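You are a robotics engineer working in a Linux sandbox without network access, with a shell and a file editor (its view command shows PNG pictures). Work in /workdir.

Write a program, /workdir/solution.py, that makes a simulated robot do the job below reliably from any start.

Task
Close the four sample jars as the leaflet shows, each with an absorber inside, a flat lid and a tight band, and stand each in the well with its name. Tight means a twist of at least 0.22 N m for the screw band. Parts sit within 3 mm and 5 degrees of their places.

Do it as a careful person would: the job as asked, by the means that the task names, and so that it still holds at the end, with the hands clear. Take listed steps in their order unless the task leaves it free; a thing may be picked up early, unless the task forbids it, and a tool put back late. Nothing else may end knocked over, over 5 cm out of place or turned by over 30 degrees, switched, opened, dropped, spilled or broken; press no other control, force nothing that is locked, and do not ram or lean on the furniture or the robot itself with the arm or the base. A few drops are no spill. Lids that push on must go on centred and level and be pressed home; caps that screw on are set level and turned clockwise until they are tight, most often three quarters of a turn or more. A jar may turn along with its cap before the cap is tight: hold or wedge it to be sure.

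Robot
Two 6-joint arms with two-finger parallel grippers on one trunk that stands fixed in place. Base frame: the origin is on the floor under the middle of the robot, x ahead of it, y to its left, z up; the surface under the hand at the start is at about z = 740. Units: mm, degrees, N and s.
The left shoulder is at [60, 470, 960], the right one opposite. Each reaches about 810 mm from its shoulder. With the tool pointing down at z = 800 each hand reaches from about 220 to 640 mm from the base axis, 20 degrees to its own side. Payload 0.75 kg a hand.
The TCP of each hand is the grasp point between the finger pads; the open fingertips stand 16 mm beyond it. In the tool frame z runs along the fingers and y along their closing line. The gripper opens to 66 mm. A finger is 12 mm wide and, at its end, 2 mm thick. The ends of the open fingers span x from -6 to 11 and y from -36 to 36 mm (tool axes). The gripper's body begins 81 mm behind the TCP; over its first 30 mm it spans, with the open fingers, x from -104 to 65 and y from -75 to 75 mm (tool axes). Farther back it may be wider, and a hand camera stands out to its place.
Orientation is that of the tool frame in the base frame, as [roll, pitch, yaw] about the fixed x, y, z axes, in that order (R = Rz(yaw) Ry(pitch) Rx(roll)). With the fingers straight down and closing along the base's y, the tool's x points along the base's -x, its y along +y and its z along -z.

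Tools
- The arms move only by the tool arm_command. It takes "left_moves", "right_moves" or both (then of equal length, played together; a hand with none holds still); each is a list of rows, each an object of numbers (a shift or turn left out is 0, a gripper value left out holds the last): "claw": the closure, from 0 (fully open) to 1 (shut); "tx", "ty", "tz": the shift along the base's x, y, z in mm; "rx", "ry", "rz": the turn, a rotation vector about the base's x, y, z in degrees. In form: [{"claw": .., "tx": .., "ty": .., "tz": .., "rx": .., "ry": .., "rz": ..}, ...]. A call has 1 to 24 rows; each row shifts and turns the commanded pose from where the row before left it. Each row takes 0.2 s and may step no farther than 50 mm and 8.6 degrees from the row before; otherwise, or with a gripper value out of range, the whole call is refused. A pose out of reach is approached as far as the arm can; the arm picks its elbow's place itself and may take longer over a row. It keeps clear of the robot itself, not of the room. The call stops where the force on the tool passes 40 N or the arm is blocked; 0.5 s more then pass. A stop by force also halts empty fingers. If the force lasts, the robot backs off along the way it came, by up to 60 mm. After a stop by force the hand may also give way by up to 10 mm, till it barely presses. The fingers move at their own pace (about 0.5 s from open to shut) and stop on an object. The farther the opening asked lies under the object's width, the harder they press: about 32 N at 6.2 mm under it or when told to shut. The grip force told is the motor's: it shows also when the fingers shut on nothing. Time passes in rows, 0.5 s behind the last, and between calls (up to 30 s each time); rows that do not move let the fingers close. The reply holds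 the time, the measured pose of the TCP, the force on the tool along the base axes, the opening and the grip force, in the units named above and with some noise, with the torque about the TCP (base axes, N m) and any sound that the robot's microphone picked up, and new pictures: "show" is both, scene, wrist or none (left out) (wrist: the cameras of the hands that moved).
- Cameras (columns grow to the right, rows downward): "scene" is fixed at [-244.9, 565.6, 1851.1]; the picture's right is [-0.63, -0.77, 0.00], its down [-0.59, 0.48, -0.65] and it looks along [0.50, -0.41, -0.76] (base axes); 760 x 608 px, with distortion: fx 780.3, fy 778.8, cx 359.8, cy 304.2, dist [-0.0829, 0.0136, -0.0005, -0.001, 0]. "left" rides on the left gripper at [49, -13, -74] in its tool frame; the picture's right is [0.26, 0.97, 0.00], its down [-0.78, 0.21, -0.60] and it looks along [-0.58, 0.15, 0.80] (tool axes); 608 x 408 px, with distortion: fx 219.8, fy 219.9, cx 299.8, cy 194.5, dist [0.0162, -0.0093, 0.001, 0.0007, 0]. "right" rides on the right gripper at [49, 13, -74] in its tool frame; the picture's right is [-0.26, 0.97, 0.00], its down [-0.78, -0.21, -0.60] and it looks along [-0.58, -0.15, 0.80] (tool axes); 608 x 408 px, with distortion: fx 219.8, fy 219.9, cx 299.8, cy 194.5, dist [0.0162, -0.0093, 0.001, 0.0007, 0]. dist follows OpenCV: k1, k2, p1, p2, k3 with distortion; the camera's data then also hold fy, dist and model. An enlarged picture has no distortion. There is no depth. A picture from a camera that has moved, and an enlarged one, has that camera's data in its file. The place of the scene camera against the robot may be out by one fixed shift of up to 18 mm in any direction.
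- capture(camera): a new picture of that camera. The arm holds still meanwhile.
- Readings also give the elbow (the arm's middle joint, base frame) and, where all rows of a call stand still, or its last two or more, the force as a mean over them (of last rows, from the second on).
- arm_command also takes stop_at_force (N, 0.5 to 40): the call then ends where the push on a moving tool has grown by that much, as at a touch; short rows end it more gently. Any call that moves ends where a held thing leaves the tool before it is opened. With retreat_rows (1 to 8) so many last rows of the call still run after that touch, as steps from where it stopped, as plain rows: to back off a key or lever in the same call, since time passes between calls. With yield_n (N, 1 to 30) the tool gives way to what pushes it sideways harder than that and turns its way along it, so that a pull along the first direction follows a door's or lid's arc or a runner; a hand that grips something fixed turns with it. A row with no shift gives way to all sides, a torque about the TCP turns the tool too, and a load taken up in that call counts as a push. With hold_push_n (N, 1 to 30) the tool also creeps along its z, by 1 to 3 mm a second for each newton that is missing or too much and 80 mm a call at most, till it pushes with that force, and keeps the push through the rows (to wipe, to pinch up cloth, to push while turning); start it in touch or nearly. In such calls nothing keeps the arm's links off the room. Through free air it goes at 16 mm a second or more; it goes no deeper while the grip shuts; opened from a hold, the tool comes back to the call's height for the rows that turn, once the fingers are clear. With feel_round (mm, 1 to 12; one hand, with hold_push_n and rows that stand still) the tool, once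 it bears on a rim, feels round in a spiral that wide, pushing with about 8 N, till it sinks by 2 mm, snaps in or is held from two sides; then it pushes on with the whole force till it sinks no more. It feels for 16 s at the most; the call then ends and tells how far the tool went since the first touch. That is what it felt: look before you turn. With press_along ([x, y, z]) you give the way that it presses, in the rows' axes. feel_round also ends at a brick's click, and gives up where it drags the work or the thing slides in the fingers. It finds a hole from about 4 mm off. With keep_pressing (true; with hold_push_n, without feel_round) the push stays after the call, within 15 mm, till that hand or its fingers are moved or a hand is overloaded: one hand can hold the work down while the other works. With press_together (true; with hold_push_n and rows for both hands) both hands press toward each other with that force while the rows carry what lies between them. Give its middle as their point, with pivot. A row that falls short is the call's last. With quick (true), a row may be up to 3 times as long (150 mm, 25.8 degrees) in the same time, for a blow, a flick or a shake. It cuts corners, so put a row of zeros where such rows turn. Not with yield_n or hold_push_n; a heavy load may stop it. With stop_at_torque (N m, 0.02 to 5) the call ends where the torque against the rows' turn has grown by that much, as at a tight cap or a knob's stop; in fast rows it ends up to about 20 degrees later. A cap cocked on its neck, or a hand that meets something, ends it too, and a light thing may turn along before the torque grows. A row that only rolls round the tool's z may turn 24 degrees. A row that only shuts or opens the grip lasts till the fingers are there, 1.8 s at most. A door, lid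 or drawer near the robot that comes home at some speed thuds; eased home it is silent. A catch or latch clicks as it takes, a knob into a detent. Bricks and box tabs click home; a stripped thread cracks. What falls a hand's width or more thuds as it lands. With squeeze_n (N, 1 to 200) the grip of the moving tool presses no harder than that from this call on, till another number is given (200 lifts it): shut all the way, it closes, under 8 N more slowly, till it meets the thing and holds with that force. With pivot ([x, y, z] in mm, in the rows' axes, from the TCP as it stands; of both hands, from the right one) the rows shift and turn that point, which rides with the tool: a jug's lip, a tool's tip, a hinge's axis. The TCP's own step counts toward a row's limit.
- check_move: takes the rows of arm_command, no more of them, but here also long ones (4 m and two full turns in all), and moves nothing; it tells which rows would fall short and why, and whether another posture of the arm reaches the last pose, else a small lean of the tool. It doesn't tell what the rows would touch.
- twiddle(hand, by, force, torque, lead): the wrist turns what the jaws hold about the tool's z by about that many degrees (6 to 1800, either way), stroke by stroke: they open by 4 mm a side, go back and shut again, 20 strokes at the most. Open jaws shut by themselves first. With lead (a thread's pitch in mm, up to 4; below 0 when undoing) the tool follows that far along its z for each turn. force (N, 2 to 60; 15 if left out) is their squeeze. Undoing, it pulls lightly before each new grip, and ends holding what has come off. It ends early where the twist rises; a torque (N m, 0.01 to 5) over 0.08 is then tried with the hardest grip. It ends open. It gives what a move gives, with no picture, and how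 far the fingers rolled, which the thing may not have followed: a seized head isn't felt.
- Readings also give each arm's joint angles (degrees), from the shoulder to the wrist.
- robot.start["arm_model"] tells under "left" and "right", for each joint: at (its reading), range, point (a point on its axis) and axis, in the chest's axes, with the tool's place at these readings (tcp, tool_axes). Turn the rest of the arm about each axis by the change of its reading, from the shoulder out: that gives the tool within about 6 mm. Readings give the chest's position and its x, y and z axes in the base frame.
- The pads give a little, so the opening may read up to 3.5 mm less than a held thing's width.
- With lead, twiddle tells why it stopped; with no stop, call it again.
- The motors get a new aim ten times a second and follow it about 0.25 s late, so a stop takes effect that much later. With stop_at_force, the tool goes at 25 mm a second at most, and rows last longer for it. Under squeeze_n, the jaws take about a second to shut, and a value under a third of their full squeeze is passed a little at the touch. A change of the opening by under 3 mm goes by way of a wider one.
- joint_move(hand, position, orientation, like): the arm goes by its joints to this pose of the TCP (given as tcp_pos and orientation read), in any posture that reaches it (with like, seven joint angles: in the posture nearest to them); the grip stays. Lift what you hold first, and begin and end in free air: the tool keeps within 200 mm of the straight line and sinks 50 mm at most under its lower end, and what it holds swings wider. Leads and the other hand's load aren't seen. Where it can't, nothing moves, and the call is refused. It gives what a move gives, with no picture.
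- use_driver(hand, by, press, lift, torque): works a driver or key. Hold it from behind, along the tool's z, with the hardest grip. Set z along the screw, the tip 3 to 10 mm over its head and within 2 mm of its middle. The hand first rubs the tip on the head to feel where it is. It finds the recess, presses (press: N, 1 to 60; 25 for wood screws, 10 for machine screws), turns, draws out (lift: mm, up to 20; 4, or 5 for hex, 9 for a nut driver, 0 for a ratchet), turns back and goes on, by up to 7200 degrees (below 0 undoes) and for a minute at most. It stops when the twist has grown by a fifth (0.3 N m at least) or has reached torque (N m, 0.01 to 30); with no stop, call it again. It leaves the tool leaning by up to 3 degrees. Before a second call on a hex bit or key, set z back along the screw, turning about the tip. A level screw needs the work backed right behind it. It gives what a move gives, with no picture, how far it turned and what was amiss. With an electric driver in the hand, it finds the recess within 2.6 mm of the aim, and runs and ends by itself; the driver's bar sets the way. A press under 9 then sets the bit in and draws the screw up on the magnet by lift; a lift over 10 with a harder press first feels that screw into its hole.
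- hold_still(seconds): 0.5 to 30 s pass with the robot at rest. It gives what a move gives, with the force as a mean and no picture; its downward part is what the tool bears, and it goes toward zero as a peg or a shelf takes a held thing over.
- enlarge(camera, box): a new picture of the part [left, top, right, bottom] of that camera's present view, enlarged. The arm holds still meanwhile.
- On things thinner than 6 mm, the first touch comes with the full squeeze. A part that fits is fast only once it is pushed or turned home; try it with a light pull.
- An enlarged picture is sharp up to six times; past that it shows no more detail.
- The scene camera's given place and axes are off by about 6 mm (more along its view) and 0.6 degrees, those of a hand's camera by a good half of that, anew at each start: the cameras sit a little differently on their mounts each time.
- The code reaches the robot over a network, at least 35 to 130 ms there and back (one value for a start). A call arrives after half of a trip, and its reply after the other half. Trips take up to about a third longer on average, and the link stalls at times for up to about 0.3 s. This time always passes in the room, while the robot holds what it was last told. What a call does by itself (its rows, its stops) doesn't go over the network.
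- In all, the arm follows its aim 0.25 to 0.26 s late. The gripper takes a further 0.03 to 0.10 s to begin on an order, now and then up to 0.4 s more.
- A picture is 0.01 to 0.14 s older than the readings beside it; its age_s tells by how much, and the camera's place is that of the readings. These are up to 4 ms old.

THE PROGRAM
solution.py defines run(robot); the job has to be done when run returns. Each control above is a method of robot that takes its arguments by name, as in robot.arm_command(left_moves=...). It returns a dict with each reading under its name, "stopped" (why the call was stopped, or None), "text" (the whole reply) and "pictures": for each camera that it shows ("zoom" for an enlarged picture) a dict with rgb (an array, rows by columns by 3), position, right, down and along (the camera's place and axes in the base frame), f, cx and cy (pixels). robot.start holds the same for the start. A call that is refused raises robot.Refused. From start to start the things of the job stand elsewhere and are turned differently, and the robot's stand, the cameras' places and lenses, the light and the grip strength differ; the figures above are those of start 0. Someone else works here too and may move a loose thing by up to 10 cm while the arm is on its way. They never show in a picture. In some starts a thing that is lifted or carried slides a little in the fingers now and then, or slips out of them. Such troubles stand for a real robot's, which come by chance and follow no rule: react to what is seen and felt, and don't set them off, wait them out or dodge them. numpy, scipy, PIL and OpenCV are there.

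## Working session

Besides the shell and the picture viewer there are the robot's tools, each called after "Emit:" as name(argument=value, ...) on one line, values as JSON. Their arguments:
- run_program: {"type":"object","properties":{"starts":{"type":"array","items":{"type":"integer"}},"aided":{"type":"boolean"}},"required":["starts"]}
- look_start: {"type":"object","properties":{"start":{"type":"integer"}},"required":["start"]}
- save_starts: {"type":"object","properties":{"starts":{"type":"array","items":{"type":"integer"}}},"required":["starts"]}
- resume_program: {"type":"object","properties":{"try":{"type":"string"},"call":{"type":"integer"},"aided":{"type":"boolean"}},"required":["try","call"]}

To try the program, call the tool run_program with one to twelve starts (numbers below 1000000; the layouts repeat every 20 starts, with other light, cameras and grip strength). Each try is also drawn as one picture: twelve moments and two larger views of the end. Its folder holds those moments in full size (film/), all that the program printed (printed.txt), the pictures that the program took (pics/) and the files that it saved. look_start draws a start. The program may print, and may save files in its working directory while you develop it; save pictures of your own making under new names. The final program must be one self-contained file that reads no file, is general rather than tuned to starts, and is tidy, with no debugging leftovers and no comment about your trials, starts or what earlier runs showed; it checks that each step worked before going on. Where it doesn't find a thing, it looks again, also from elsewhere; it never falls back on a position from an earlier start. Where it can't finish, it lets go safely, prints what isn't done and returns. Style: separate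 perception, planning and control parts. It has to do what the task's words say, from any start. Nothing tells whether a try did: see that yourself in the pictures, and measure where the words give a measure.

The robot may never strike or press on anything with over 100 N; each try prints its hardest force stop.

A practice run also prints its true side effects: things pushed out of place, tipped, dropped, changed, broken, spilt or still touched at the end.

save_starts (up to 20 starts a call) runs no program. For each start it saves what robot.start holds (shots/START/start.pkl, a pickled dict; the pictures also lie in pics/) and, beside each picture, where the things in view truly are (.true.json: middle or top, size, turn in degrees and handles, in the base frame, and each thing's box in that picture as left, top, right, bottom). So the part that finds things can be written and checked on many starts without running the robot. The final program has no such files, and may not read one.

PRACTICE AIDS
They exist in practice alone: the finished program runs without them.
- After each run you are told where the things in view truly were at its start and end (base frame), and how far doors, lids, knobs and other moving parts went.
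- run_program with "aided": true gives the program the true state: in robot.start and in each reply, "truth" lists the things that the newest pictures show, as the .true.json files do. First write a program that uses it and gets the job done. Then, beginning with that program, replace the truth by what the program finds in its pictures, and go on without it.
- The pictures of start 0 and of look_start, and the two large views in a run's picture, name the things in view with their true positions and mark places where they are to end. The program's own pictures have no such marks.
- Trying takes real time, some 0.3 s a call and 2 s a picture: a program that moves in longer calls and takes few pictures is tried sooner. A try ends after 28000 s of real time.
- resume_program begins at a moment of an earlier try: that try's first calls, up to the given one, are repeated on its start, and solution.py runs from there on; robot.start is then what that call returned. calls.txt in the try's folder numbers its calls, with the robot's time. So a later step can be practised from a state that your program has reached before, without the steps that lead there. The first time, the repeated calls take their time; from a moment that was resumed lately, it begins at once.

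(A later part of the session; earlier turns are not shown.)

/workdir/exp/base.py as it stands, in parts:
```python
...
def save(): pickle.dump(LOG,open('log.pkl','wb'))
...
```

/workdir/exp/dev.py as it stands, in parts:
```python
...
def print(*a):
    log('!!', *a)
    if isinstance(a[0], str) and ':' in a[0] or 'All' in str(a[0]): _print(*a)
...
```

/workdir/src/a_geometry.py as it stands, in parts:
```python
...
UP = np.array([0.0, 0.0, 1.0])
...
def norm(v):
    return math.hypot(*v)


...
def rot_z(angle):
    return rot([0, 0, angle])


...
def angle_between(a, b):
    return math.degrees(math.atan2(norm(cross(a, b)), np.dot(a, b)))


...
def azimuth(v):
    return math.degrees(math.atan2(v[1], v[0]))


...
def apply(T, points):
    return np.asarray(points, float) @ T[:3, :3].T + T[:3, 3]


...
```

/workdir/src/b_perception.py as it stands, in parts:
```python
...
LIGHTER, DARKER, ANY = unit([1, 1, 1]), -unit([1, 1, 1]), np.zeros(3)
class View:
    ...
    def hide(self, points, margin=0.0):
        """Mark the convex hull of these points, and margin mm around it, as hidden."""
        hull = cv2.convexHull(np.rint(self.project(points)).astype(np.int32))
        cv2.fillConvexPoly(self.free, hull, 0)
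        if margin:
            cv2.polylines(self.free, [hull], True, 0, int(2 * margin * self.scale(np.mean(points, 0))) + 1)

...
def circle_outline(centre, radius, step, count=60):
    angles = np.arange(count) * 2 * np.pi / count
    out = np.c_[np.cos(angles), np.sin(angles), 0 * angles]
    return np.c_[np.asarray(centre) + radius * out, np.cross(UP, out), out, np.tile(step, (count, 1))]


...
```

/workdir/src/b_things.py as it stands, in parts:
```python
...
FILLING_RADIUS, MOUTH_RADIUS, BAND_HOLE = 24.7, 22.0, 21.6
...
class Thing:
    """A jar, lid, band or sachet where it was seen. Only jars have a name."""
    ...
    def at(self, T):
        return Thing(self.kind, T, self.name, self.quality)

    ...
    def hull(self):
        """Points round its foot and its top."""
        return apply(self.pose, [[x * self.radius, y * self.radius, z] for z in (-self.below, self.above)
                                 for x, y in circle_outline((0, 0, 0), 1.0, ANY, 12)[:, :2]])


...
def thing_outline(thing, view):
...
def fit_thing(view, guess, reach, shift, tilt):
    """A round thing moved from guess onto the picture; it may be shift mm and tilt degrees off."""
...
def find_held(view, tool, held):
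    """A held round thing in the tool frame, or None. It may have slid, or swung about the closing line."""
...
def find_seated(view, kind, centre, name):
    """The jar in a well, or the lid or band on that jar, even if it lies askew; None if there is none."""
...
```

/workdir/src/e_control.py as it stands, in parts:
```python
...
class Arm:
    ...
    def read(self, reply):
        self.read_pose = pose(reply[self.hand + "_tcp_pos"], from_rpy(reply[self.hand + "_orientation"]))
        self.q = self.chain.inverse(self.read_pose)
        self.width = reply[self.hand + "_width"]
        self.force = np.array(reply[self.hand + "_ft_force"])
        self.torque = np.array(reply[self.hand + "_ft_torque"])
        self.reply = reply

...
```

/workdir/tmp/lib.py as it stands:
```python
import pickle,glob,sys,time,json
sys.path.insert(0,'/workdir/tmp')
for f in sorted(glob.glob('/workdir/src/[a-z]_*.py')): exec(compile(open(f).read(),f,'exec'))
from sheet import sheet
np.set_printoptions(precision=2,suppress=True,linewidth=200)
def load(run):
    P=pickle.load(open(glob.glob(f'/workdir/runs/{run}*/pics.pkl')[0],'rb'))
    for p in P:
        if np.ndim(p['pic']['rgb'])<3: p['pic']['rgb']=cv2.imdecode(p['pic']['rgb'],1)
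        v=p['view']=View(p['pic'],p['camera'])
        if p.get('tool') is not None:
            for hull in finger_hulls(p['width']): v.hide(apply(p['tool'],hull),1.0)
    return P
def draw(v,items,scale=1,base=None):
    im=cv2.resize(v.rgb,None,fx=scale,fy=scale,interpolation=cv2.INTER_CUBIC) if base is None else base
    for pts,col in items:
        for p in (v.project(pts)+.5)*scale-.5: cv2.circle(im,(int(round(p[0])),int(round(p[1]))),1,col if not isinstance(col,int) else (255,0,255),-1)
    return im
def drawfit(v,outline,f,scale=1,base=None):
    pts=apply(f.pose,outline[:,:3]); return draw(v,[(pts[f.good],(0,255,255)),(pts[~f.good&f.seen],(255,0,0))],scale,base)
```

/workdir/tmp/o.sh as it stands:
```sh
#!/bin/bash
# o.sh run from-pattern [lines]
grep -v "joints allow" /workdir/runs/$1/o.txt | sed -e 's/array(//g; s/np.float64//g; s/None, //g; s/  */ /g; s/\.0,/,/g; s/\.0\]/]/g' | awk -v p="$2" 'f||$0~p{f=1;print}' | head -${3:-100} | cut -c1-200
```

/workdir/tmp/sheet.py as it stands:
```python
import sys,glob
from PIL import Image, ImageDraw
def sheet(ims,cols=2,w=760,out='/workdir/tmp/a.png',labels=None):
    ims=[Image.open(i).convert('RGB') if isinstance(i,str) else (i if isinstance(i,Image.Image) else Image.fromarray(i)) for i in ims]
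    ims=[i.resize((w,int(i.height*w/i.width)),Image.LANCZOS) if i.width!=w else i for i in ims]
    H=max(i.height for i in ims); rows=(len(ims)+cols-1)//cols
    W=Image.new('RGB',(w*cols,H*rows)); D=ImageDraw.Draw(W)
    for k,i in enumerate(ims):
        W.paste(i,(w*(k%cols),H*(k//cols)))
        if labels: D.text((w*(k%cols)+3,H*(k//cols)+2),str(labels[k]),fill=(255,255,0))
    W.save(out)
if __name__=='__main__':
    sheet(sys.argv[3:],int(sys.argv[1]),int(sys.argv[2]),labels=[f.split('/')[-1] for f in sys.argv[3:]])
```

```bash
cd /workdir; sed -n 378,390p runs/029_start12/calls.txt | cut -c1-300; tmp/o.sh 029_start12 "^pic 75" 8;  tmp/o.sh 029_start12 "^pic 83" 6; tmp/o.sh 029_start12 "^pic 88" 6; tmp/o.sh 029_start12 "^pic 98" 6; tmp/o.sh 029_start12 "= add_lid ..pumpkin" 60 | grep -v "pick\|inspect"
```

```text
378 651.9 s arm_command
379 651.9 s enlarge
380 654.2 s arm_command
381 654.9 s arm_command
382 656.6 s arm_command
383 657.6 s arm_command
384 659.3 s arm_command
385 661.5 s arm_command
386 663.1 s arm_command
387 663.2 s enlarge
388 664.5 s arm_command
389 666.5 s arm_command
390 668.1 s arm_command
pic 75 t=652 call=379 add_lid/cover/drop_on/bring_over/check_hold
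 refit ('lid', [403.8, 127.3, 828.7]), 'tilt', 0.3, 'q', 0.95) moved [-0.1 -0.2 -0.1] TRUE ([404, 124, 828], -115, 1)
 held ('lid', [403.8, 127.3, 828.7]), 'tilt', 0.3, 'q', 0.95) in tool [ 3.55 -0.01 9.66] w 50.8
 trim [-0.1 0.63 0.63] F [-3.9 -7.3 0.5]
 grip 59.8 -> 59.9 at [403.15 125.68 825.27] lean 33 F [ -7.2 -12.5 -0.9] q [60. 59. 45. -3. 45. 4.]
pic 76 t=663 call=387 add_lid/cover/examine/look_in
 seated ('lid', [402.2, 131.6, 809.1]), 'tilt', 7.1, 'q', 1.0) TRUE ([401, 127, 809], -115, 8)
 grip 66.0 -> 65.7 at [391.23 98.56 892.09] lean 24 F [-3.2 -5.4 -6.6] q [60. 54. 39. -2. 65. 3.]
pic 83 t=730 call=424 add_lid/cover/drop_on/bring_over/check_hold
 refit ('lid', [403.5, 125.3, 825.6]), 'tilt', 0.3, 'q', 0.98) moved [-0. 0.1 0.2] TRUE ([403, 122, 825], -131, 2)
 held ('lid', [403.5, 125.3, 825.6]), 'tilt', 0.3, 'q', 0.98) in tool [ 3.15 0.09 11.8 ] w 50.8
 trim [ 0.24 -0.29 -0.49] F [ 6. 9.7 -0.5]
 grip 59.8 -> 59.7 at [401.41 123.15 825.23] lean 33 F [ -7.5 -11.6 -0.4] q [60. 58. 47. -2. 44. 3.]
pic 84 t=744 call=432 add_lid/cover/examine/look_in
pic 88 t=773 call=450 add_lid/cover/drop_on/bring_over/check_hold
 refit ('lid', [316.6, 121.7, 830.6]), 'tilt', 0.7, 'q', 0.98) moved [ 0.1 -0.4 1.3] TRUE ([316, 119, 830], -71, 1)
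 held ('lid', [316.6, 121.7, 830.6]), 'tilt', 0.7, 'q', 0.98) in tool [ 2.8 -0.19 10.37] w 50.9
 trim [-0.2 0.06 -1.44] F [ 5.7 14.7 0.1]
 grip 59.9 -> 59.9 at [316.02 118.99 823.81] lean 22 F [ 3.6 10.5 0. ] q [66. 55. 50. 1. 55. -8.]
pic 89 t=783 call=457 add_lid/cover/examine/look_in
pic 98 t=867 call=506 add_lid/cover/drop_on/bring_over/check_hold
 refit ('lid', [316.2, 121.1, 830.5]), 'tilt', 2, 'q', 0.97) moved [-0.1 -0.4 0.9] TRUE ([315, 118, 830], -85, 1)
 held ('lid', [316.2, 121.1, 830.5]), 'tilt', 2, 'q', 0.97) in tool [ 4.11 -0.03 10. ] w 51.0
 trim [0.14 0.49 1.67] F [ -9.7 -22.9 -0.4]
 grip 60.0 -> 59.9 at [316.98 121.06 827.79] lean 21 F [ -9.8 -18.6 0.4] q [66. 56. 47. 2. 58. -8.]
pic 99 t=875 call=512 add_lid/cover/examine/look_in
===== add_lid ['pumpkin'] call 512 real 764 cpu 42
pic 100 t=877 call=514 add_lid/cover/examine/look_in
 seated ('jar', 'pumpkin', [410.7, 35.8, 784.2]), 'tilt', 0.1, 'q', 0.84) TRUE ([409, 31, 779], -139, 0)
 near None TRUE ([404, 123, 807], -130, 0)
 near None TRUE ([404, 123, 807], -130, 0)
pic 104 t=889 call=522 add_lid/cover/choose/survey
pic 105 t=892 call=524 add_lid/cover/choose/survey
pic 106 t=895 call=526 add_lid/cover/choose/survey
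pic 107 t=897 call=528 add_lid/cover/choose/survey
survey 
 ('band', [ 296.5, -300. , 767.3]), 'tilt', 0, 'q', 0.95) 
 ('band', [ 412.2, -238.7, 768.2]), 'tilt', 0, 'q', 0.96) 
 ('band', [ 434.3, -369.8, 763.3]), 'tilt', 16.6, 'q', 1.0) 
 ('band', [ 596.1, -337.9, 753.1]), 'tilt', 0, 'q', 0.96) 
 ('lid', [ 410.5, -241.1, 767.8]), 'tilt', 0, 'q', 0.77) 
 ('sachet', [344.6, 361.6, 768. ]), 'tilt', 0, 'q', 0.8) 
 ('sachet', [296.1, 380.2, 768. ]), 'tilt', 0, 'q', 0.8) 
 ('sachet', [ 388.9, -186. , 768. ]), 'tilt', 0, 'q', 0.8) 
 ('sachet', [ 497.5, -342.7, 768. ]), 'tilt', 0, 'q', 0.8) 
 ('sachet', [ 491. , -255.8, 768. ]), 'tilt', 0, 'q', 0.8) 
 ('sachet', [ 485.2, -169.3, 768. ]), 'tilt', 0, 'q', 0.8)
 near None TRUE ([404, 123, 807], -130, 0)
 near None TRUE ([404, 123, 807], -130, 0)
pic 111 t=916 call=537 add_lid/cover/choose/survey
pic 112 t=920 call=539 add_lid/cover/choose/survey
pic 113 t=923 call=541 add_lid/cover/choose/survey
pic 114 t=925 call=543 add_lid/cover/choose/survey
pic 115 t=928 call=545 add_lid/cover/choose/survey
pic 116 t=933 call=548 add_lid/cover/choose/survey
pic 117 t=936 call=550 add_lid/cover/choose/survey
pic 118 t=938 call=552 add_lid/cover/choose/survey
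pic 119 t=942 call=554 add_lid/cover/choose/survey
survey 
 ('band', [ 412.2, -238.7, 768.2]), 'tilt', 0, 'q', 0.96) 
 ('band', [ 434.3, -369.8, 763.3]), 'tilt', 16.6, 'q', 1.0) 
 ('band', [ 300.2, -301.9, 757. ]), 'tilt', 0.1, 'q', 0.97) 
 ('band', [ 593.8, -337.1, 753.5]), 'tilt', 0, 'q', 0.97) 
 ('lid', [244.6, 171.7, 767.4]), 'tilt', 0, 'q', 0.8) 
 ('sachet', [344.6, 361.6, 768. ]), 'tilt', 0, 'q', 0.8) 
 ('sachet', [296.1, 380.2, 768. ]), 'tilt', 0, 'q', 0.8) 
 ('sachet', [ 388.9, -186. , 768. ]), 'tilt', 0, 'q', 0.8) 
 ('sachet', [ 497.5, -342.7, 768. ]), 'tilt', 0, 'q', 0.8) 
 ('sachet', [ 491. , -255.8, 768. ]), 'tilt', 0, 'q', 0.8) 
 ('sachet', [ 485.2, -169.3, 768. ]), 'tilt', 0, 'q', 0.8) 
 ('sachet', [503.3, 265.5, 768. ]), 'tilt', 0, 'q', 0.8) 
 ('sachet', [494.1, 319.9, 768. ]), 'tilt', 0, 'q', 0.8) 
 ('sachet', [484.7, 374.5, 768. ]), 'tilt', 0, 'q', 0.8) 
 ('sachet', [475.6, 427.6, 768. ]), 'tilt', 0, 'q', 0.8)
 near ('lid', [248.8, 172.2, 742.2]), 'tilt', 0.1, 'q', 0.78) TRUE ([248, 171, 742], -84, 0)
!! Setback: no way to grasp the lid.
 grip 66.0 -> 66.0 at [234.46 134.54 861.9 ] lean 24 F [ -5.6 -20.7 1.6] q [74. 47. 59. -2. 52. 3.]
pic 121 t=962 call=560 add_lid/cover/examine/look_in
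 seated ('jar', 'pumpkin', [410.7, 35.8, 784. ]), 'tilt', 0.1, 'q', 0.86) TRUE ([409, 31, 779], -139, 0)
```

```bash
cd /workdir; cat > solution.py <<'E'
from PIL import Image
import numpy as np
def run(robot):
    n=[0]
    def snap(tag):
        r=robot.enlarge(camera='right',box=[150,60,470,275])
        Image.fromarray(np.asarray(r['pictures']['zoom']['rgb'])).save(f'z{n[0]}.png'); n[0]+=1
        t=r['truth']; t=t if isinstance(t,list) else t['things']
        print(tag,[(k['name'][-8:],k['centre'],k['tilt']) for k in t if ('lid' in k['name'] or 'beet' in k['name']) and k['centre'][1]>0])
    snap('before')
    r=robot.arm_command(right_moves=[{'claw':1-59.8/66,'tz':0.}]); print(r['right_tcp_pos'],r['right_width'])
    snap('opened')
    r=robot.hold_still(seconds=1.0)
    snap('waited')
    r=robot.arm_command(right_moves=[{'tz':4.}]*8); print(r['right_tcp_pos'],r['right_width'])
    snap('risen')
E
```

```text
(no output)
```

Emit:
resume_program(try="029_start12", call=382, aided=true)

```text
start 12: the program ran to its end; ended at 663 s after 7 calls; force stops 0; side effects: none; picture: runs/030_start12/film.png
truly, at the start (base frame, mm): jar holder middle [420.0, 35.0, 753.0], turned 93.0 degrees; tomato jar middle [399.0, 178.0, 776.0], turned -22.0 degrees; small absorber sachet middle [474.0, 423.0, 760.0], turned -80.0 degrees; flat lid middle [401.0, -173.0, 766.0], turned -86.0 degrees; spinach jar middle [303.0, 320.0, 784.0], turned -133.0 degrees; small absorber sachet middle [483.0, 368.0, 760.0], turned -80.0 degrees; flat lid middle [490.0, -166.0, 766.0], turned -86.0 degrees; pumpkin jar middle [240.0, 58.0, 769.0], turned -78.0 degrees; small absorber sachet middle [493.0, 313.0, 760.0], turned -80.0 degrees; flat lid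 middle [497.0, -255.0, 766.0], turned -86.0 degrees; beet jar middle [285.0, 213.0, 784.0], turned 41.0 degrees; small absorber sachet middle [502.0, 258.0, 760.0], turned -80.0 degrees; flat lid middle [504.0, -343.0, 766.0], turned -86.0 degrees; screw band middle [409.0, -243.0, 762.0], turned -89.0 degrees; screw band middle [291.0, -303.0, 762.0], turned 116.0 degrees; screw band middle [428.0, -373.0, 762.0], turned 23.0 degrees
truly, at the end (base frame, mm): jar holder middle [371.0, 75.0, 753.0], turned 94.0 degrees; tomato jar middle [321.0, 26.0, 779.0], turned -10.0 degrees; small absorber sachet middle [321.0, 120.0, 787.0], turned 86.0 degrees; flat lid middle [401.0, -173.0, 766.0], turned -86.0 degrees; spinach jar middle [316.0, 117.0, 779.0], turned -162.0 degrees; small absorber sachet middle [403.0, 117.0, 787.0], turned -32.0 degrees; flat lid middle [408.0, 123.0, 809.0], turned -118.0 degrees; pumpkin jar middle [409.0, 31.0, 779.0], turned -139.0 degrees; small absorber sachet middle [328.0, 29.0, 787.0], turned 117.0 degrees; flat lid middle [497.0, -255.0, 766.0], turned -86.0 degrees; beet jar middle [404.0, 123.0, 779.0], turned 40.0 degrees; small absorber sachet middle [403.0, 28.0, 787.0], turned -59.0 degrees; flat lid middle [504.0, -343.0, 766.0], turned -86.0 degrees; screw band middle [409.0, -243.0, 762.0], turned -89.0 degrees; screw band middle [291.0, -303.0, 762.0], turned 116.0 degrees; screw band middle [428.0, -373.0, 762.0], turned 23.0 degrees
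before [('flat lid', [405.0, 125.0, 815.0], 1), ('beet jar', [404.0, 123.0, 779.0], 0)]
[403.3, 119.3, 818.1] 59.7
opened [('flat lid', [408.0, 123.0, 809.0], 6), ('beet jar', [404.0, 123.0, 779.0], 0)]
waited [('flat lid', [408.0, 123.0, 809.0], 6), ('beet jar', [404.0, 123.0, 779.0], 0)]
[400.5, 115.7, 823.8] 59.7
risen [('flat lid', [408.0, 123.0, 809.0], 6), ('beet jar', [404.0, 123.0, 779.0], 0)]
```

```bash
cd /workdir; python tmp/sheet.py 2 700 runs/030_start12/z0.png runs/030_start12/z1.png runs/030_start12/z3.png
```

```text
(no output)
```

View /workdir/tmp/a.png

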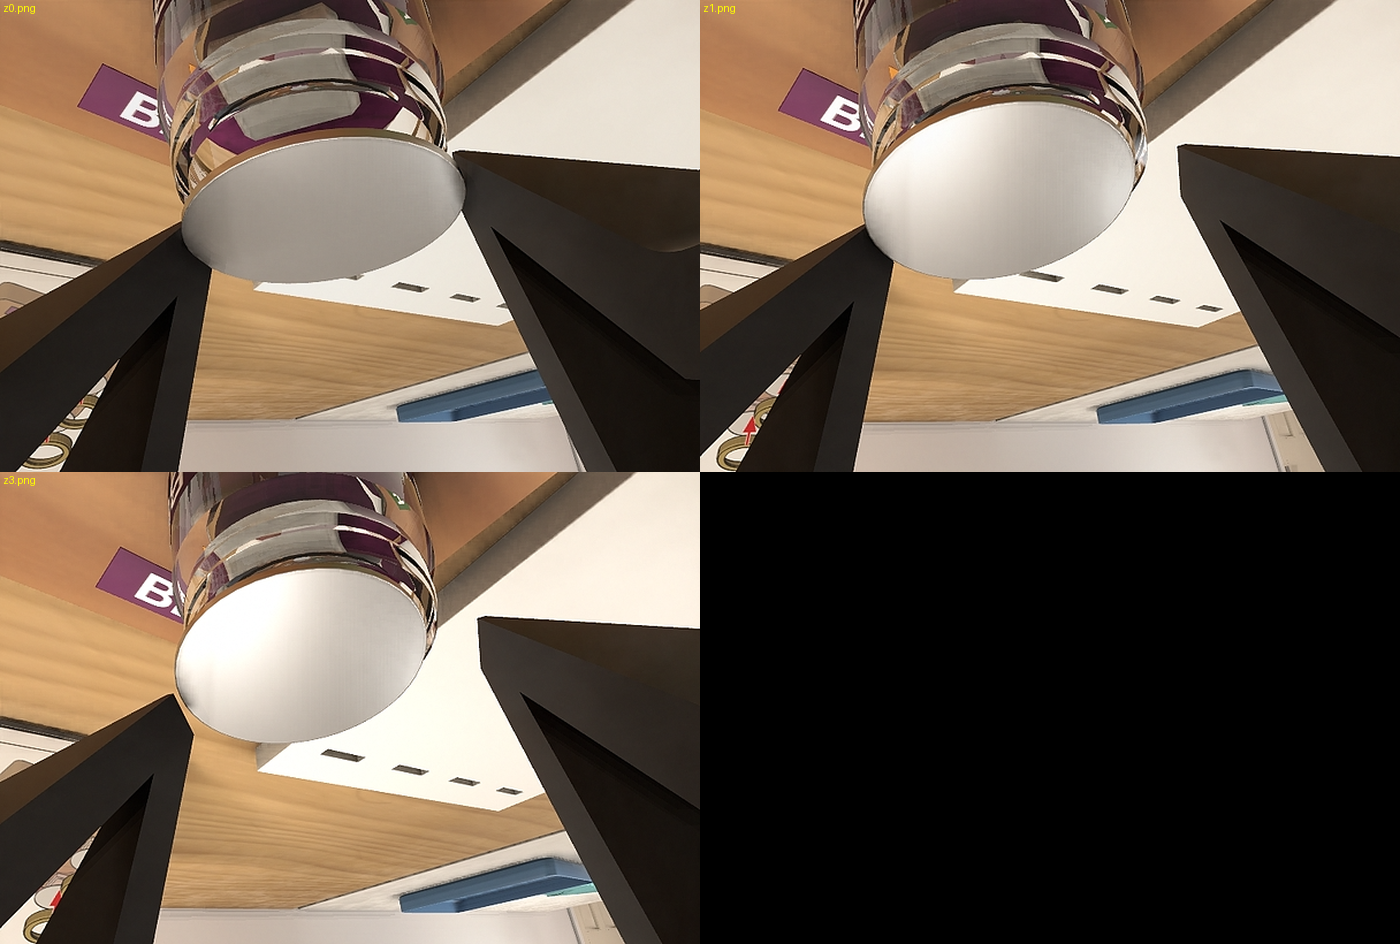

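```bash
cd /workdir; grep -c FEEL runs/029*/o.txt runs/028*/o.txt; python - <<'E'
import re,glob
import numpy as np
for f in sorted(glob.glob('runs/029*/o.txt')):
    L=open(f).read().split('\n'); seq=None
    for l in L:
        if l.startswith('pic') and l.endswith('insert'): seq=[]
        elif seq is not None and 'trim' in l:
            v=[float(x) for x in re.search(r'\[(.*?)\]',l).group(1).split()]; seq.append('%.1f(%.1f)'%(v[2],np.hypot(*v[:2])))
        elif seq is not None and ('sink' in l or 'FEEL' in l):
            print(' '.join(seq),l.strip()); seq=None
E
tmp/o.sh 029_start1 "= add_lid" 200 | grep -v "pick\|inspect\|near\|refit" | head -90
```

```text
runs/029_start1/o.txt:0
runs/029_start12/o.txt:0
runs/029_start5/o.txt:0
runs/028_start5/o.txt:0
10.9(0.2) 7.5(1.3) 4.7(0.0) 2.9(0.3) 0.3(0.3) sink True [-0.09  0.24 -0.05]
10.1(0.7) 9.5(0.1) 8.2(0.3) 5.8(0.4) 3.7(0.4) 0.7(0.1) sink True [ 0.62  0.08 -0.56]
11.2(0.4) 10.2(0.3) 6.7(0.2) 4.1(2.1) -0.0(0.7) sink True [-0.3   0.36 -0.13]
11.0(1.0) 6.0(0.6) 5.8(0.4) 5.5(0.2) 0.7(0.9) sink True [ 0.91 -1.2   0.09]
11.8(0.8) 10.4(0.2) 5.4(2.4) 3.6(0.3) 3.2(0.3) 1.3(1.0) sink True [-0.16  0.51  0.17]
9.4(0.3) 8.1(0.6) 7.9(0.4) 4.3(1.1) 2.4(0.9) 0.8(1.0) sink True [ 0.58 -0.31  0.49]
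10.9(0.4) 10.0(0.3) 6.3(0.4) 5.5(0.4) 3.4(0.2) 1.6(0.2) sink True [ 0.51 -0.37  0.02]
9.2(1.2) 5.4(0.2) 5.2(0.2) 4.7(0.4) 1.8(0.1) 0.6(0.4) sink True [ 0.43 -0.29 -0.2 ]
8.3(1.2) 7.9(0.4) 5.5(0.9) 2.9(0.1) 1.0(0.3) sink True [-0.27 -0.98 -0.41]
10.8(1.7) 7.6(0.2) 7.3(0.4) 4.0(0.8) 1.3(0.3) 0.5(0.4) sink True [0.08 0.29 0.06]
12.2(0.2) 10.2(0.2) 8.4(0.3) 4.6(1.1) 3.6(0.3) 1.6(0.7) -0.1(0.3) sink True [-0.09  0.69 -1.4 ]
===== add_lid ['spinach'] call 332 real 568 cpu 67
pic 92 t=584 call=334 add_lid/cover/examine/look_in
 seated ('jar', 'spinach', [341.2, 141.3, 784.5]), 'tilt', 0.2, 'q', 0.79) TRUE ([335, 140, 779], -147, 0)
 trim [-2.13 -0.66 -4.51] F [-6.5 -4.6 0.4]
 grip 0.0 -> 50.9 at [ 604.16 -168.89 779.17] lean 28 F [-4.6 -2. 0.4] q [ 27. 52. 68. 13. 37. -31.]
pic 95 t=609 call=349 add_lid/cover/drop_on/bring_over/check_hold
 held ('lid', [342. , 143.5, 829.7]), 'tilt', 0.7, 'q', 0.97) in tool [-0.62 -0.6 9.67] w 50.9
 trim [0.27 0.03 4.02] F [ 5.9 16.6 -1.9]
 grip 59.9 -> 59.6 at [338.51 137.15 827.28] lean 28 F [ 3.7 11. -2. ] q [67. 57. 47. -5. 50. 6.]
pic 96 t=627 call=361 add_lid/cover/examine/look_in
 seated ('lid', [342.4, 141.9, 809. ]), 'tilt', 0.2, 'q', 1.0) TRUE ([336, 140, 807], -75, 0)
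===== add_lid ['pumpkin'] call 361 real 599 cpu 68
pic 97 t=629 call=363 add_lid/cover/examine/look_in
 seated ('jar', 'pumpkin', [396.6, 26.8, 782.3]), 'tilt', 0.3, 'q', 0.83) TRUE ([390, 24, 779], -113, 0)
 grip 66.0 -> 65.8 at [ 612.02 -350.48 871.75] lean 8 F [25.9 6. -1.8] q [13. 42. 62. -2. 68. -3.]
 trim [-2.51 -1.4 0.81] F [-16. -3.7 0.5]
 grip 0.0 -> 50.6 at [ 614.23 -345.4 783.36] lean 9 F [-3. -1.5 2.1] q [13. 49. 67. -2. 56. -4.]
pic 100 t=655 call=379 add_lid/cover/drop_on/bring_over/check_hold
 held ('lid', [398.9, 28.2, 832.4]), 'tilt', 0.8, 'q', 1.0) in tool [ 0.37 -0.83 12.54] w 50.6
 trim [ 0.02 -0.04 1.23] F [-3.9 -6.2 0.2]
 grip 59.6 -> 59.6 at [394.91 25.02 828.47] lean 8 F [-13. -16.3 -0.9] q [56. 53. 50. -1. 70. -7.]
pic 101 t=666 call=387 add_lid/cover/examine/look_in
 seated ('lid', [395.6, 26. , 809.3]), 'tilt', 3.2, 'q', 0.93) TRUE ([390, 25, 807], -42, 0)
===== add_lid ['tomato'] call 387 real 627 cpu 70
pic 102 t=668 call=389 add_lid/cover/examine/look_in
 seated ('jar', 'tomato', [312.9, 55.1, 783.2]), 'tilt', 0.3, 'q', 0.81) TRUE ([307, 54, 779], 39, 0)
 grip 66.0 -> 65.6 at [ 609.52 -261.68 866.41] lean 8 F [-25.8 -9.8 -1.9] q [21. 49. 52. -2. 73. -3.]
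 trim [-0.24 0.95 -2.14] F [13.4 5.1 0.2]
 grip 0.0 -> 50.7 at [ 612.88 -254.51 779.29] lean 10 F [ 1.5 1. -0.5] q [22. 55. 56. -3. 60. 5.]
pic 105 t=691 call=403 add_lid/cover/drop_on/bring_over/check_hold
 held ('lid', [313.2, 53.6, 830.5]), 'tilt', 1.1, 'q', 0.96) in tool [ 2.73 -0.5 8.96] w 50.7
 trim [ 0.48 -0.39 1.77] F [-2.9 -6.3 -0.3]
 grip 59.7 -> 59.8 at [313.37 56.12 825.97] lean 9 F [-4.5 -6.6 -0.8] q [65. 50. 58. -1. 65. 1.]
pic 106 t=703 call=412 add_lid/cover/examine/look_in
 seated ('lid', [312.1, 54.6, 809.3]), 'tilt', 2.7, 'q', 0.94) TRUE ([307, 53, 807], -42, 0)
===== <lambda> [] call 412 real 655 cpu 71
pic 107 t=704 call=414 look_at_holder
 holder ([376. , 80.6, 766.2]), 70.9, 248, (0.87)) TRUE ([370, 80, 753], 71, 0)
===== add_band ['spinach'] call 414 real 657 cpu 72
pic 108 t=706 call=416 add_band/cover/examine/look_in
 seated ('lid', [342.4, 141.8, 809. ]), 'tilt', 0.2, 'q', 1.0) TRUE ([336, 140, 807], -75, 0)
 grip 66.0 -> 65.8 at [ 526.08 -311.27 866.03] lean 15 F [16.1 5.8 -3.5] q [19. 25. 95. -2. 46. -3.]
 trim [-0.39 -1.24 0.46] F [-0.2 -0.1 1. ]
 grip 0.0 -> 57.4 at [ 537.72 -299.78 778.86] lean 28 F [-2. 0.8 1.3] q [ 29. 38. 95. -41. 40. 86.]
pic 111 t=735 call=432 add_band/cover/drop_on/bring_over/check_hold
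 held ('band', [343.8, 142. , 841.4]), 'tilt', 0.3, 'q', 0.98) in tool [ 1.79 -0.74 7.44] w 57.4
 trim [-0.14 0.47 -0.84] F [ 6.3 13.9 1.4]
 grip 66.0 -> 66.0 at [341.29 140.63 831.75] lean 28 F [2.7 4. 0.3] q [67. 58. 44. -6. 52. 6.]
pic 112 t=752 call=444 add_band/cover/examine/look_in
 seated ('band', [342.4, 141.8, 815.7]), 'tilt', 0.2, 'q', 0.86) TRUE ([337, 140, 809], -174, 0)
===== add_band ['pumpkin'] call 444 real 695 cpu 74
pic 113 t=754 call=446 add_band/cover/examine/look_in
 seated ('lid', [396.2, 26.5, 808.9]), 'tilt', 0.2, 'q', 1.0) TRUE ([390, 25, 807], -42, 0)
!! Setback: the band is no longer where it was.
 grip 66.0 -> 66.0 at [ 394.91 -170.14 800.36] lean 10 F [3.4 1.7 4.8] q [ 42. 28. 104. -1. 39. -6.]
pic 116 t=769 call=456 add_band/cover/examine/look_in
 seated ('lid', [396.3, 26.3, 809. ]), 'tilt', 0.2, 'q', 1.0) TRUE ([390, 25, 807], -42, 0)
 trim [-0.91 -0.04 -2.09] F [-2. 0.3 0. ]
 grip 0.0 -> 57.0 at [ 599.41 -425.65 762.68] lean 10 F [-11.5 -1.3 -0.1] q [ 9. 50. 70. -13. 58. 72.]
pic 122 t=809 call=478 add_band/cover/drop_on/bring_over/check_hold
 held ('band', [397.8, 26.2, 840.2]), 'tilt', 1, 'q', 0.97) in tool [ 1.61 -0.93 4.99] w 57.1
 trim [ 0.02 -0.01 -1.15] F [3.6 5. 2.1]
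 grip 66.0 -> 66.2 at [395.63 27.49 829.02] lean 10 F [ 1.4 0.4 -0.1] q [57. 52. 52. -3. 67. -5.]
pic 123 t=819 call=486 add_band/cover/examine/look_in
 seated ('band', [396.8, 27.9, 818.8]), 'tilt', 6.5, 'q', 0.94) TRUE ([391, 26, 812], -109, 7)
 trim [ 0.28 0.35 -1.61] F [-11.1 -15.9 -1.8]
 grip 0.0 -> 57.2 at [397.76 29.85 825.79] lean 10 F [-12. -16.7 0.2] q [56. 54. 49. -2. 69. -7.]
pic 125 t=836 call=499 add_band/cover/drop_on/bring_over/check_hold
 held ('band', [396. , 26.1, 842.6]), 'tilt', 0.8, 'q', 0.98) in tool [ 3.87 -0.86 5.28] w 57.2
 trim [-0.28 -0.23 -2.51] F [ -6.4 -10.9 -0.1]
 grip 66.0 -> 65.9 at [396.45 28.78 829.09] lean 17 F [-2.3 -5.4 0. ] q [56. 47. 63. 1. 54. -8.]
pic 126 t=848 call=508 add_band/cover/examine/look_in
 seated ('band', [395.4, 25.6, 816.1]), 'tilt', 0.3, 'q', 0.97) TRUE ([390, 24, 809], -111, 0)
===== add_band ['tomato'] call 508 real 770 cpu 81
pic 127 t=850 call=510 add_band/cover/examine/look_in
 seated ('lid', [312.5, 55.3, 809. ]), 'tilt', 0.3, 'q', 1.0) TRUE ([307, 53, 807], -42, 0)
 trim [-0.29 -0.36 -0.91] F [ 0.5 -0.6 2.4]
 grip 0.0 -> 57.2 at [ 318.81 -334.01 760.25] lean 8 F [-1.7 -1.7 0. ] q [ 29. 22. 128. -2. 39. -4.]
pic 130 t=879 call=527 add_band/cover/drop_on/bring_over/check_hold
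 held ('band', [311.3, 55.5, 839.5]), 'tilt', 0.7, 'q', 0.93) in tool [ 4.18 -0.29 5.3 ] w 57.2
 trim [ 0.48 -0.27 -1.63] F [ 8.6 16.6 2.3]
 grip 66.0 -> 65.9 at [316.05 49.84 827.93] lean 7 F [1.2 3.1 0.5] q [ 62. 54. 50. 5. 75. 118.]
pic 131 t=898 call=539 add_band/cover/examine/look_in
 seated ('band', [312.7, 54.8, 816. ]), 'tilt', 0.3, 'q', 0.97) TRUE ([307, 53, 809], -6, 0)
===== <lambda> [] call 539 real 815 cpu 83
pic 132 t=906 call=542 look_at_holder
 holder ([375. , 80.8, 766.2]), 71.1, 170, (0.9)) TRUE ([370, 80, 753], 71, 0)
===== tighten ['pumpkin'] call 542 real 820 cpu 83
pic 133 t=908 call=544 tighten/examine/look_in
 seated ('band', [395.9, 26. , 816.3]), 'tilt', 0.1, 'q', 0.97) TRUE ([390, 24, 809], -111, 0)
```

```bash
cd /workdir/tmp; cat > t3.py <<'E'
from lib import *
ims=[];labs=[]
for run in ('029_start5','029_start1','029_start12'):
    P=load(run)
    for i,p in enumerate(P):
        if p['tag'].endswith('check_hold') and p['held'][0] in('lid','band'):
            ims.append(p['view'].rgb); labs.append(f"{run[-3:]} {i} lean {angle_between(p['tool'][:3,2],-UP):.0f}")
print(len(ims))
sheet(ims[:20],5,380,labels=labs)
E
python t3.py
```

```text
25
```

View /workdir/tmp/a.png

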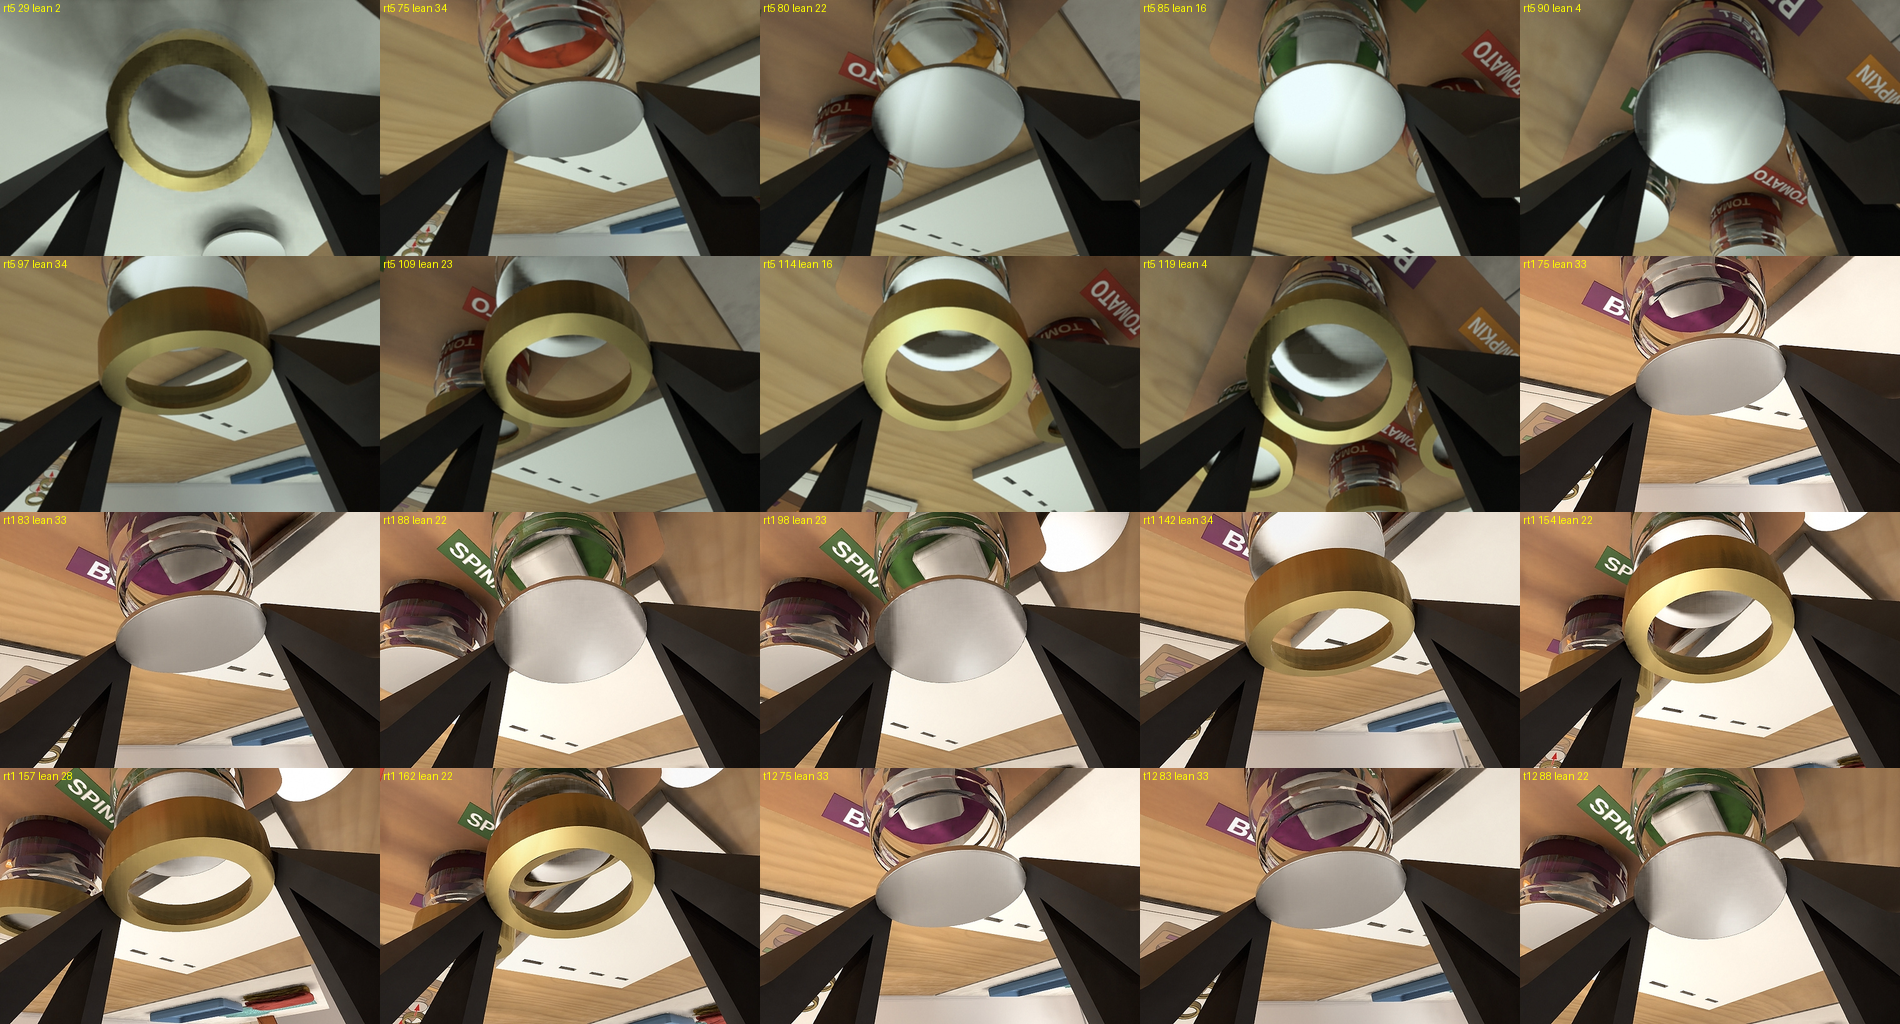

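```bash
cd /workdir/tmp; sed -i "s#glob.glob(f'/workdir/runs/{run}\*/pics.pkl')\[0\]#sorted(glob.glob(f'/workdir/runs/{run}*/pics.pkl'),key=len)[0]#" lib.py; cat > t3.py <<'E'
from lib import *
def hide_thing(view, thing, margin):
    if thing.kind != "band":
        return view.hide(thing.hull() if thing.kind=='jar' else apply(thing.pose,np.vstack([circle_outline((0,0,0),26.2,ANY,36)[:,:3],circle_outline((0,0,-4.6),23,ANY,36)[:,:3]])), margin)
    section = np.array([[BAND_HOLE, 0, 0], [BAND_HOLE, 0, -3], [29.3, 0, 0], [29.3, 0, -14], [27, 0, -14]])
    for turn in range(0, 360, 12):
        view.hide(apply(thing.pose, np.vstack([section @ rot_z(turn + more).T for more in (0, 12)])), margin)
def tr(p,kind,pos):
    c=[k for k in p['truth'] if k['name'].endswith(kind)]
    return np.array(min(c,key=lambda k:norm(np.array(k['centre'])-pos))['centre'])
ims=[];labs=[];R=[]
for run in ('028','029_start5','029_start1','029_start12'):
    P=load(run); last=None
    for i,p in enumerate(P):
        if 'look_in' in p['tag']: last=p
        if p['tag'].endswith('check_hold') and p['held'][0] in('lid','band') and 'drop_on' in p['tag']:
            v=p['view']; kind=p['held'][0]; under={'lid':'jar','band':'lid'}[kind]
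            held=find_held(v,p['tool'],Thing(kind,p['held'][1])); held=held.at(p['tool']@held.pose)
            names=[k for k in p['truth'] if k['name'].endswith(' jar')]
            J=min(names,key=lambda k:norm(np.array(k['centre'][:2])-held.position[:2])); name=J['name'].split()[0]
            ex=find_seated(last['view'],under,last['target'],name)
            if ex is None: continue
            hide_thing(v,held,0.8)
            t=fit_thing(v,ex,2.0,(3,3,2),0.2)
            true=(tr(p,kind,held.position)-tr(p,under,ex.position-[0,0,3]))[:2]
            b=azimuth(held.position-[60,-470,0]); Rz=rot_z(-b)[:2,:2]
            e1=Rz@((held.position-ex.position)[:2]-true); e2=Rz@((held.position-t.position)[:2]-true)
            print(run,i,kind,'lean %.0f'%angle_between(p['tool'][:3,2],-UP),'examine',e1,'same',e2,'dz %.1f'%(t.position[2]-ex.position[2]),'q %.2f'%t.quality); R.append(np.r_[e1,e2,kind=='lid'])
            ims.append(draw(v,[(apply(t.pose,thing_outline(t,v)[:,:3]),(255,0,255))]))
R=np.array(R)
for k in (1,0): print(R[R[:,4]==k].mean(0),R[R[:,4]==k].std(0))
sheet(ims[:12],4,470)
E
python t3.py
```

```text
028 72 lid lean 34 examine [-0.82 -0.63] same [-0.64 -0.4 ] dz -0.4 q 0.73
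028 78 lid lean 22 examine [-1.14  0.19] same [-1.12  0.36] dz 0.5 q 0.34
028 84 lid lean 16 examine [ 0.3  -0.67] same [ 0.66 -0.28] dz -0.3 q 0.39
029_start5 75 lid lean 34 examine [ 0.25 -0.76] same [ 0.34 -0.36] dz -0.4 q 0.82
029_start5 80 lid lean 22 examine [-0.74  0.26] same [0.32 0.14] dz 1.0 q 0.42
029_start5 85 lid lean 16 examine [-0.32  0.02] same [-0.31  0.12] dz -0.6 q 0.35
029_start5 90 lid lean 4 examine [-2.27  0.2 ] same [-2.39  0.57] dz -0.7 q 0.26
029_start5 97 band lean 34 examine [-0.45  0.4 ] same [-1.68  0.51] dz -1.4 q 0.39
029_start5 109 band lean 23 examine [-1.27 -0.43] same [-0.63 -0.09] dz -0.3 q 0.76
029_start5 114 band lean 16 examine [-0.69  0.33] same [-0.31  0.36] dz -0.3 q 1.00
029_start5 119 band lean 4 examine [-1.01 -0.4 ] same [-0.6   0.04] dz -0.5 q 0.80
029_start1 95 lid lean 27 examine [0.03 0.22] same [-0.28  0.73] dz -1.0 q 0.62
029_start1 100 lid lean 10 examine [-1.5 -0.3] same [-1.03 -0.02] dz 0.9 q 0.29
029_start1 105 lid lean 10 examine [1.54 0.38] same [1.91 0.55] dz 0.4 q 0.31
029_start1 111 band lean 28 examine [-0.99  0.23] same [-0.52  0.35] dz 0.3 q 0.80
029_start1 122 band lean 10 examine [-0.38  0.36] same [-0.39  0.55] dz 0.4 q 1.00
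029_start1 130 band lean 8 examine [-1.19  0.72] same [-0.76 -0.17] dz 0.5 q 0.74
029_start12 75 lid lean 33 examine [-1.19  0.45] same [-0.74  0.7 ] dz -0.5 q 0.66
029_start12 83 lid lean 33 examine [-0.63 -0.35] same [-0.48  0.08] dz -0.8 q 0.55
029_start12 88 lid lean 22 examine [-1.14 -0.32] same [-0.02  0.43] dz 1.3 q 0.45
029_start12 98 lid lean 23 examine [-0.21 -0.05] same [-0.12 -0.05] dz 0.4 q 0.39
029_start12 142 band lean 34 examine [316.06 187.08] same [316.47 187.08] dz 0.3 q 0.48
029_start12 154 band lean 22 examine [-0.95  1.04] same [-0.36  1.45] dz 0.3 q 1.00
029_start12 162 band lean 22 examine [ 0.77 -0.62] same [ 0.2  -0.67] dz -0.5 q 0.82
[-0.56 -0.1  -0.28  0.18  1.  ] [0.9  0.39 0.95 0.37 0.  ]
[30.99 18.87 31.14 18.94  0.  ] [95.03 56.07 95.11 56.05  0.  ]
```

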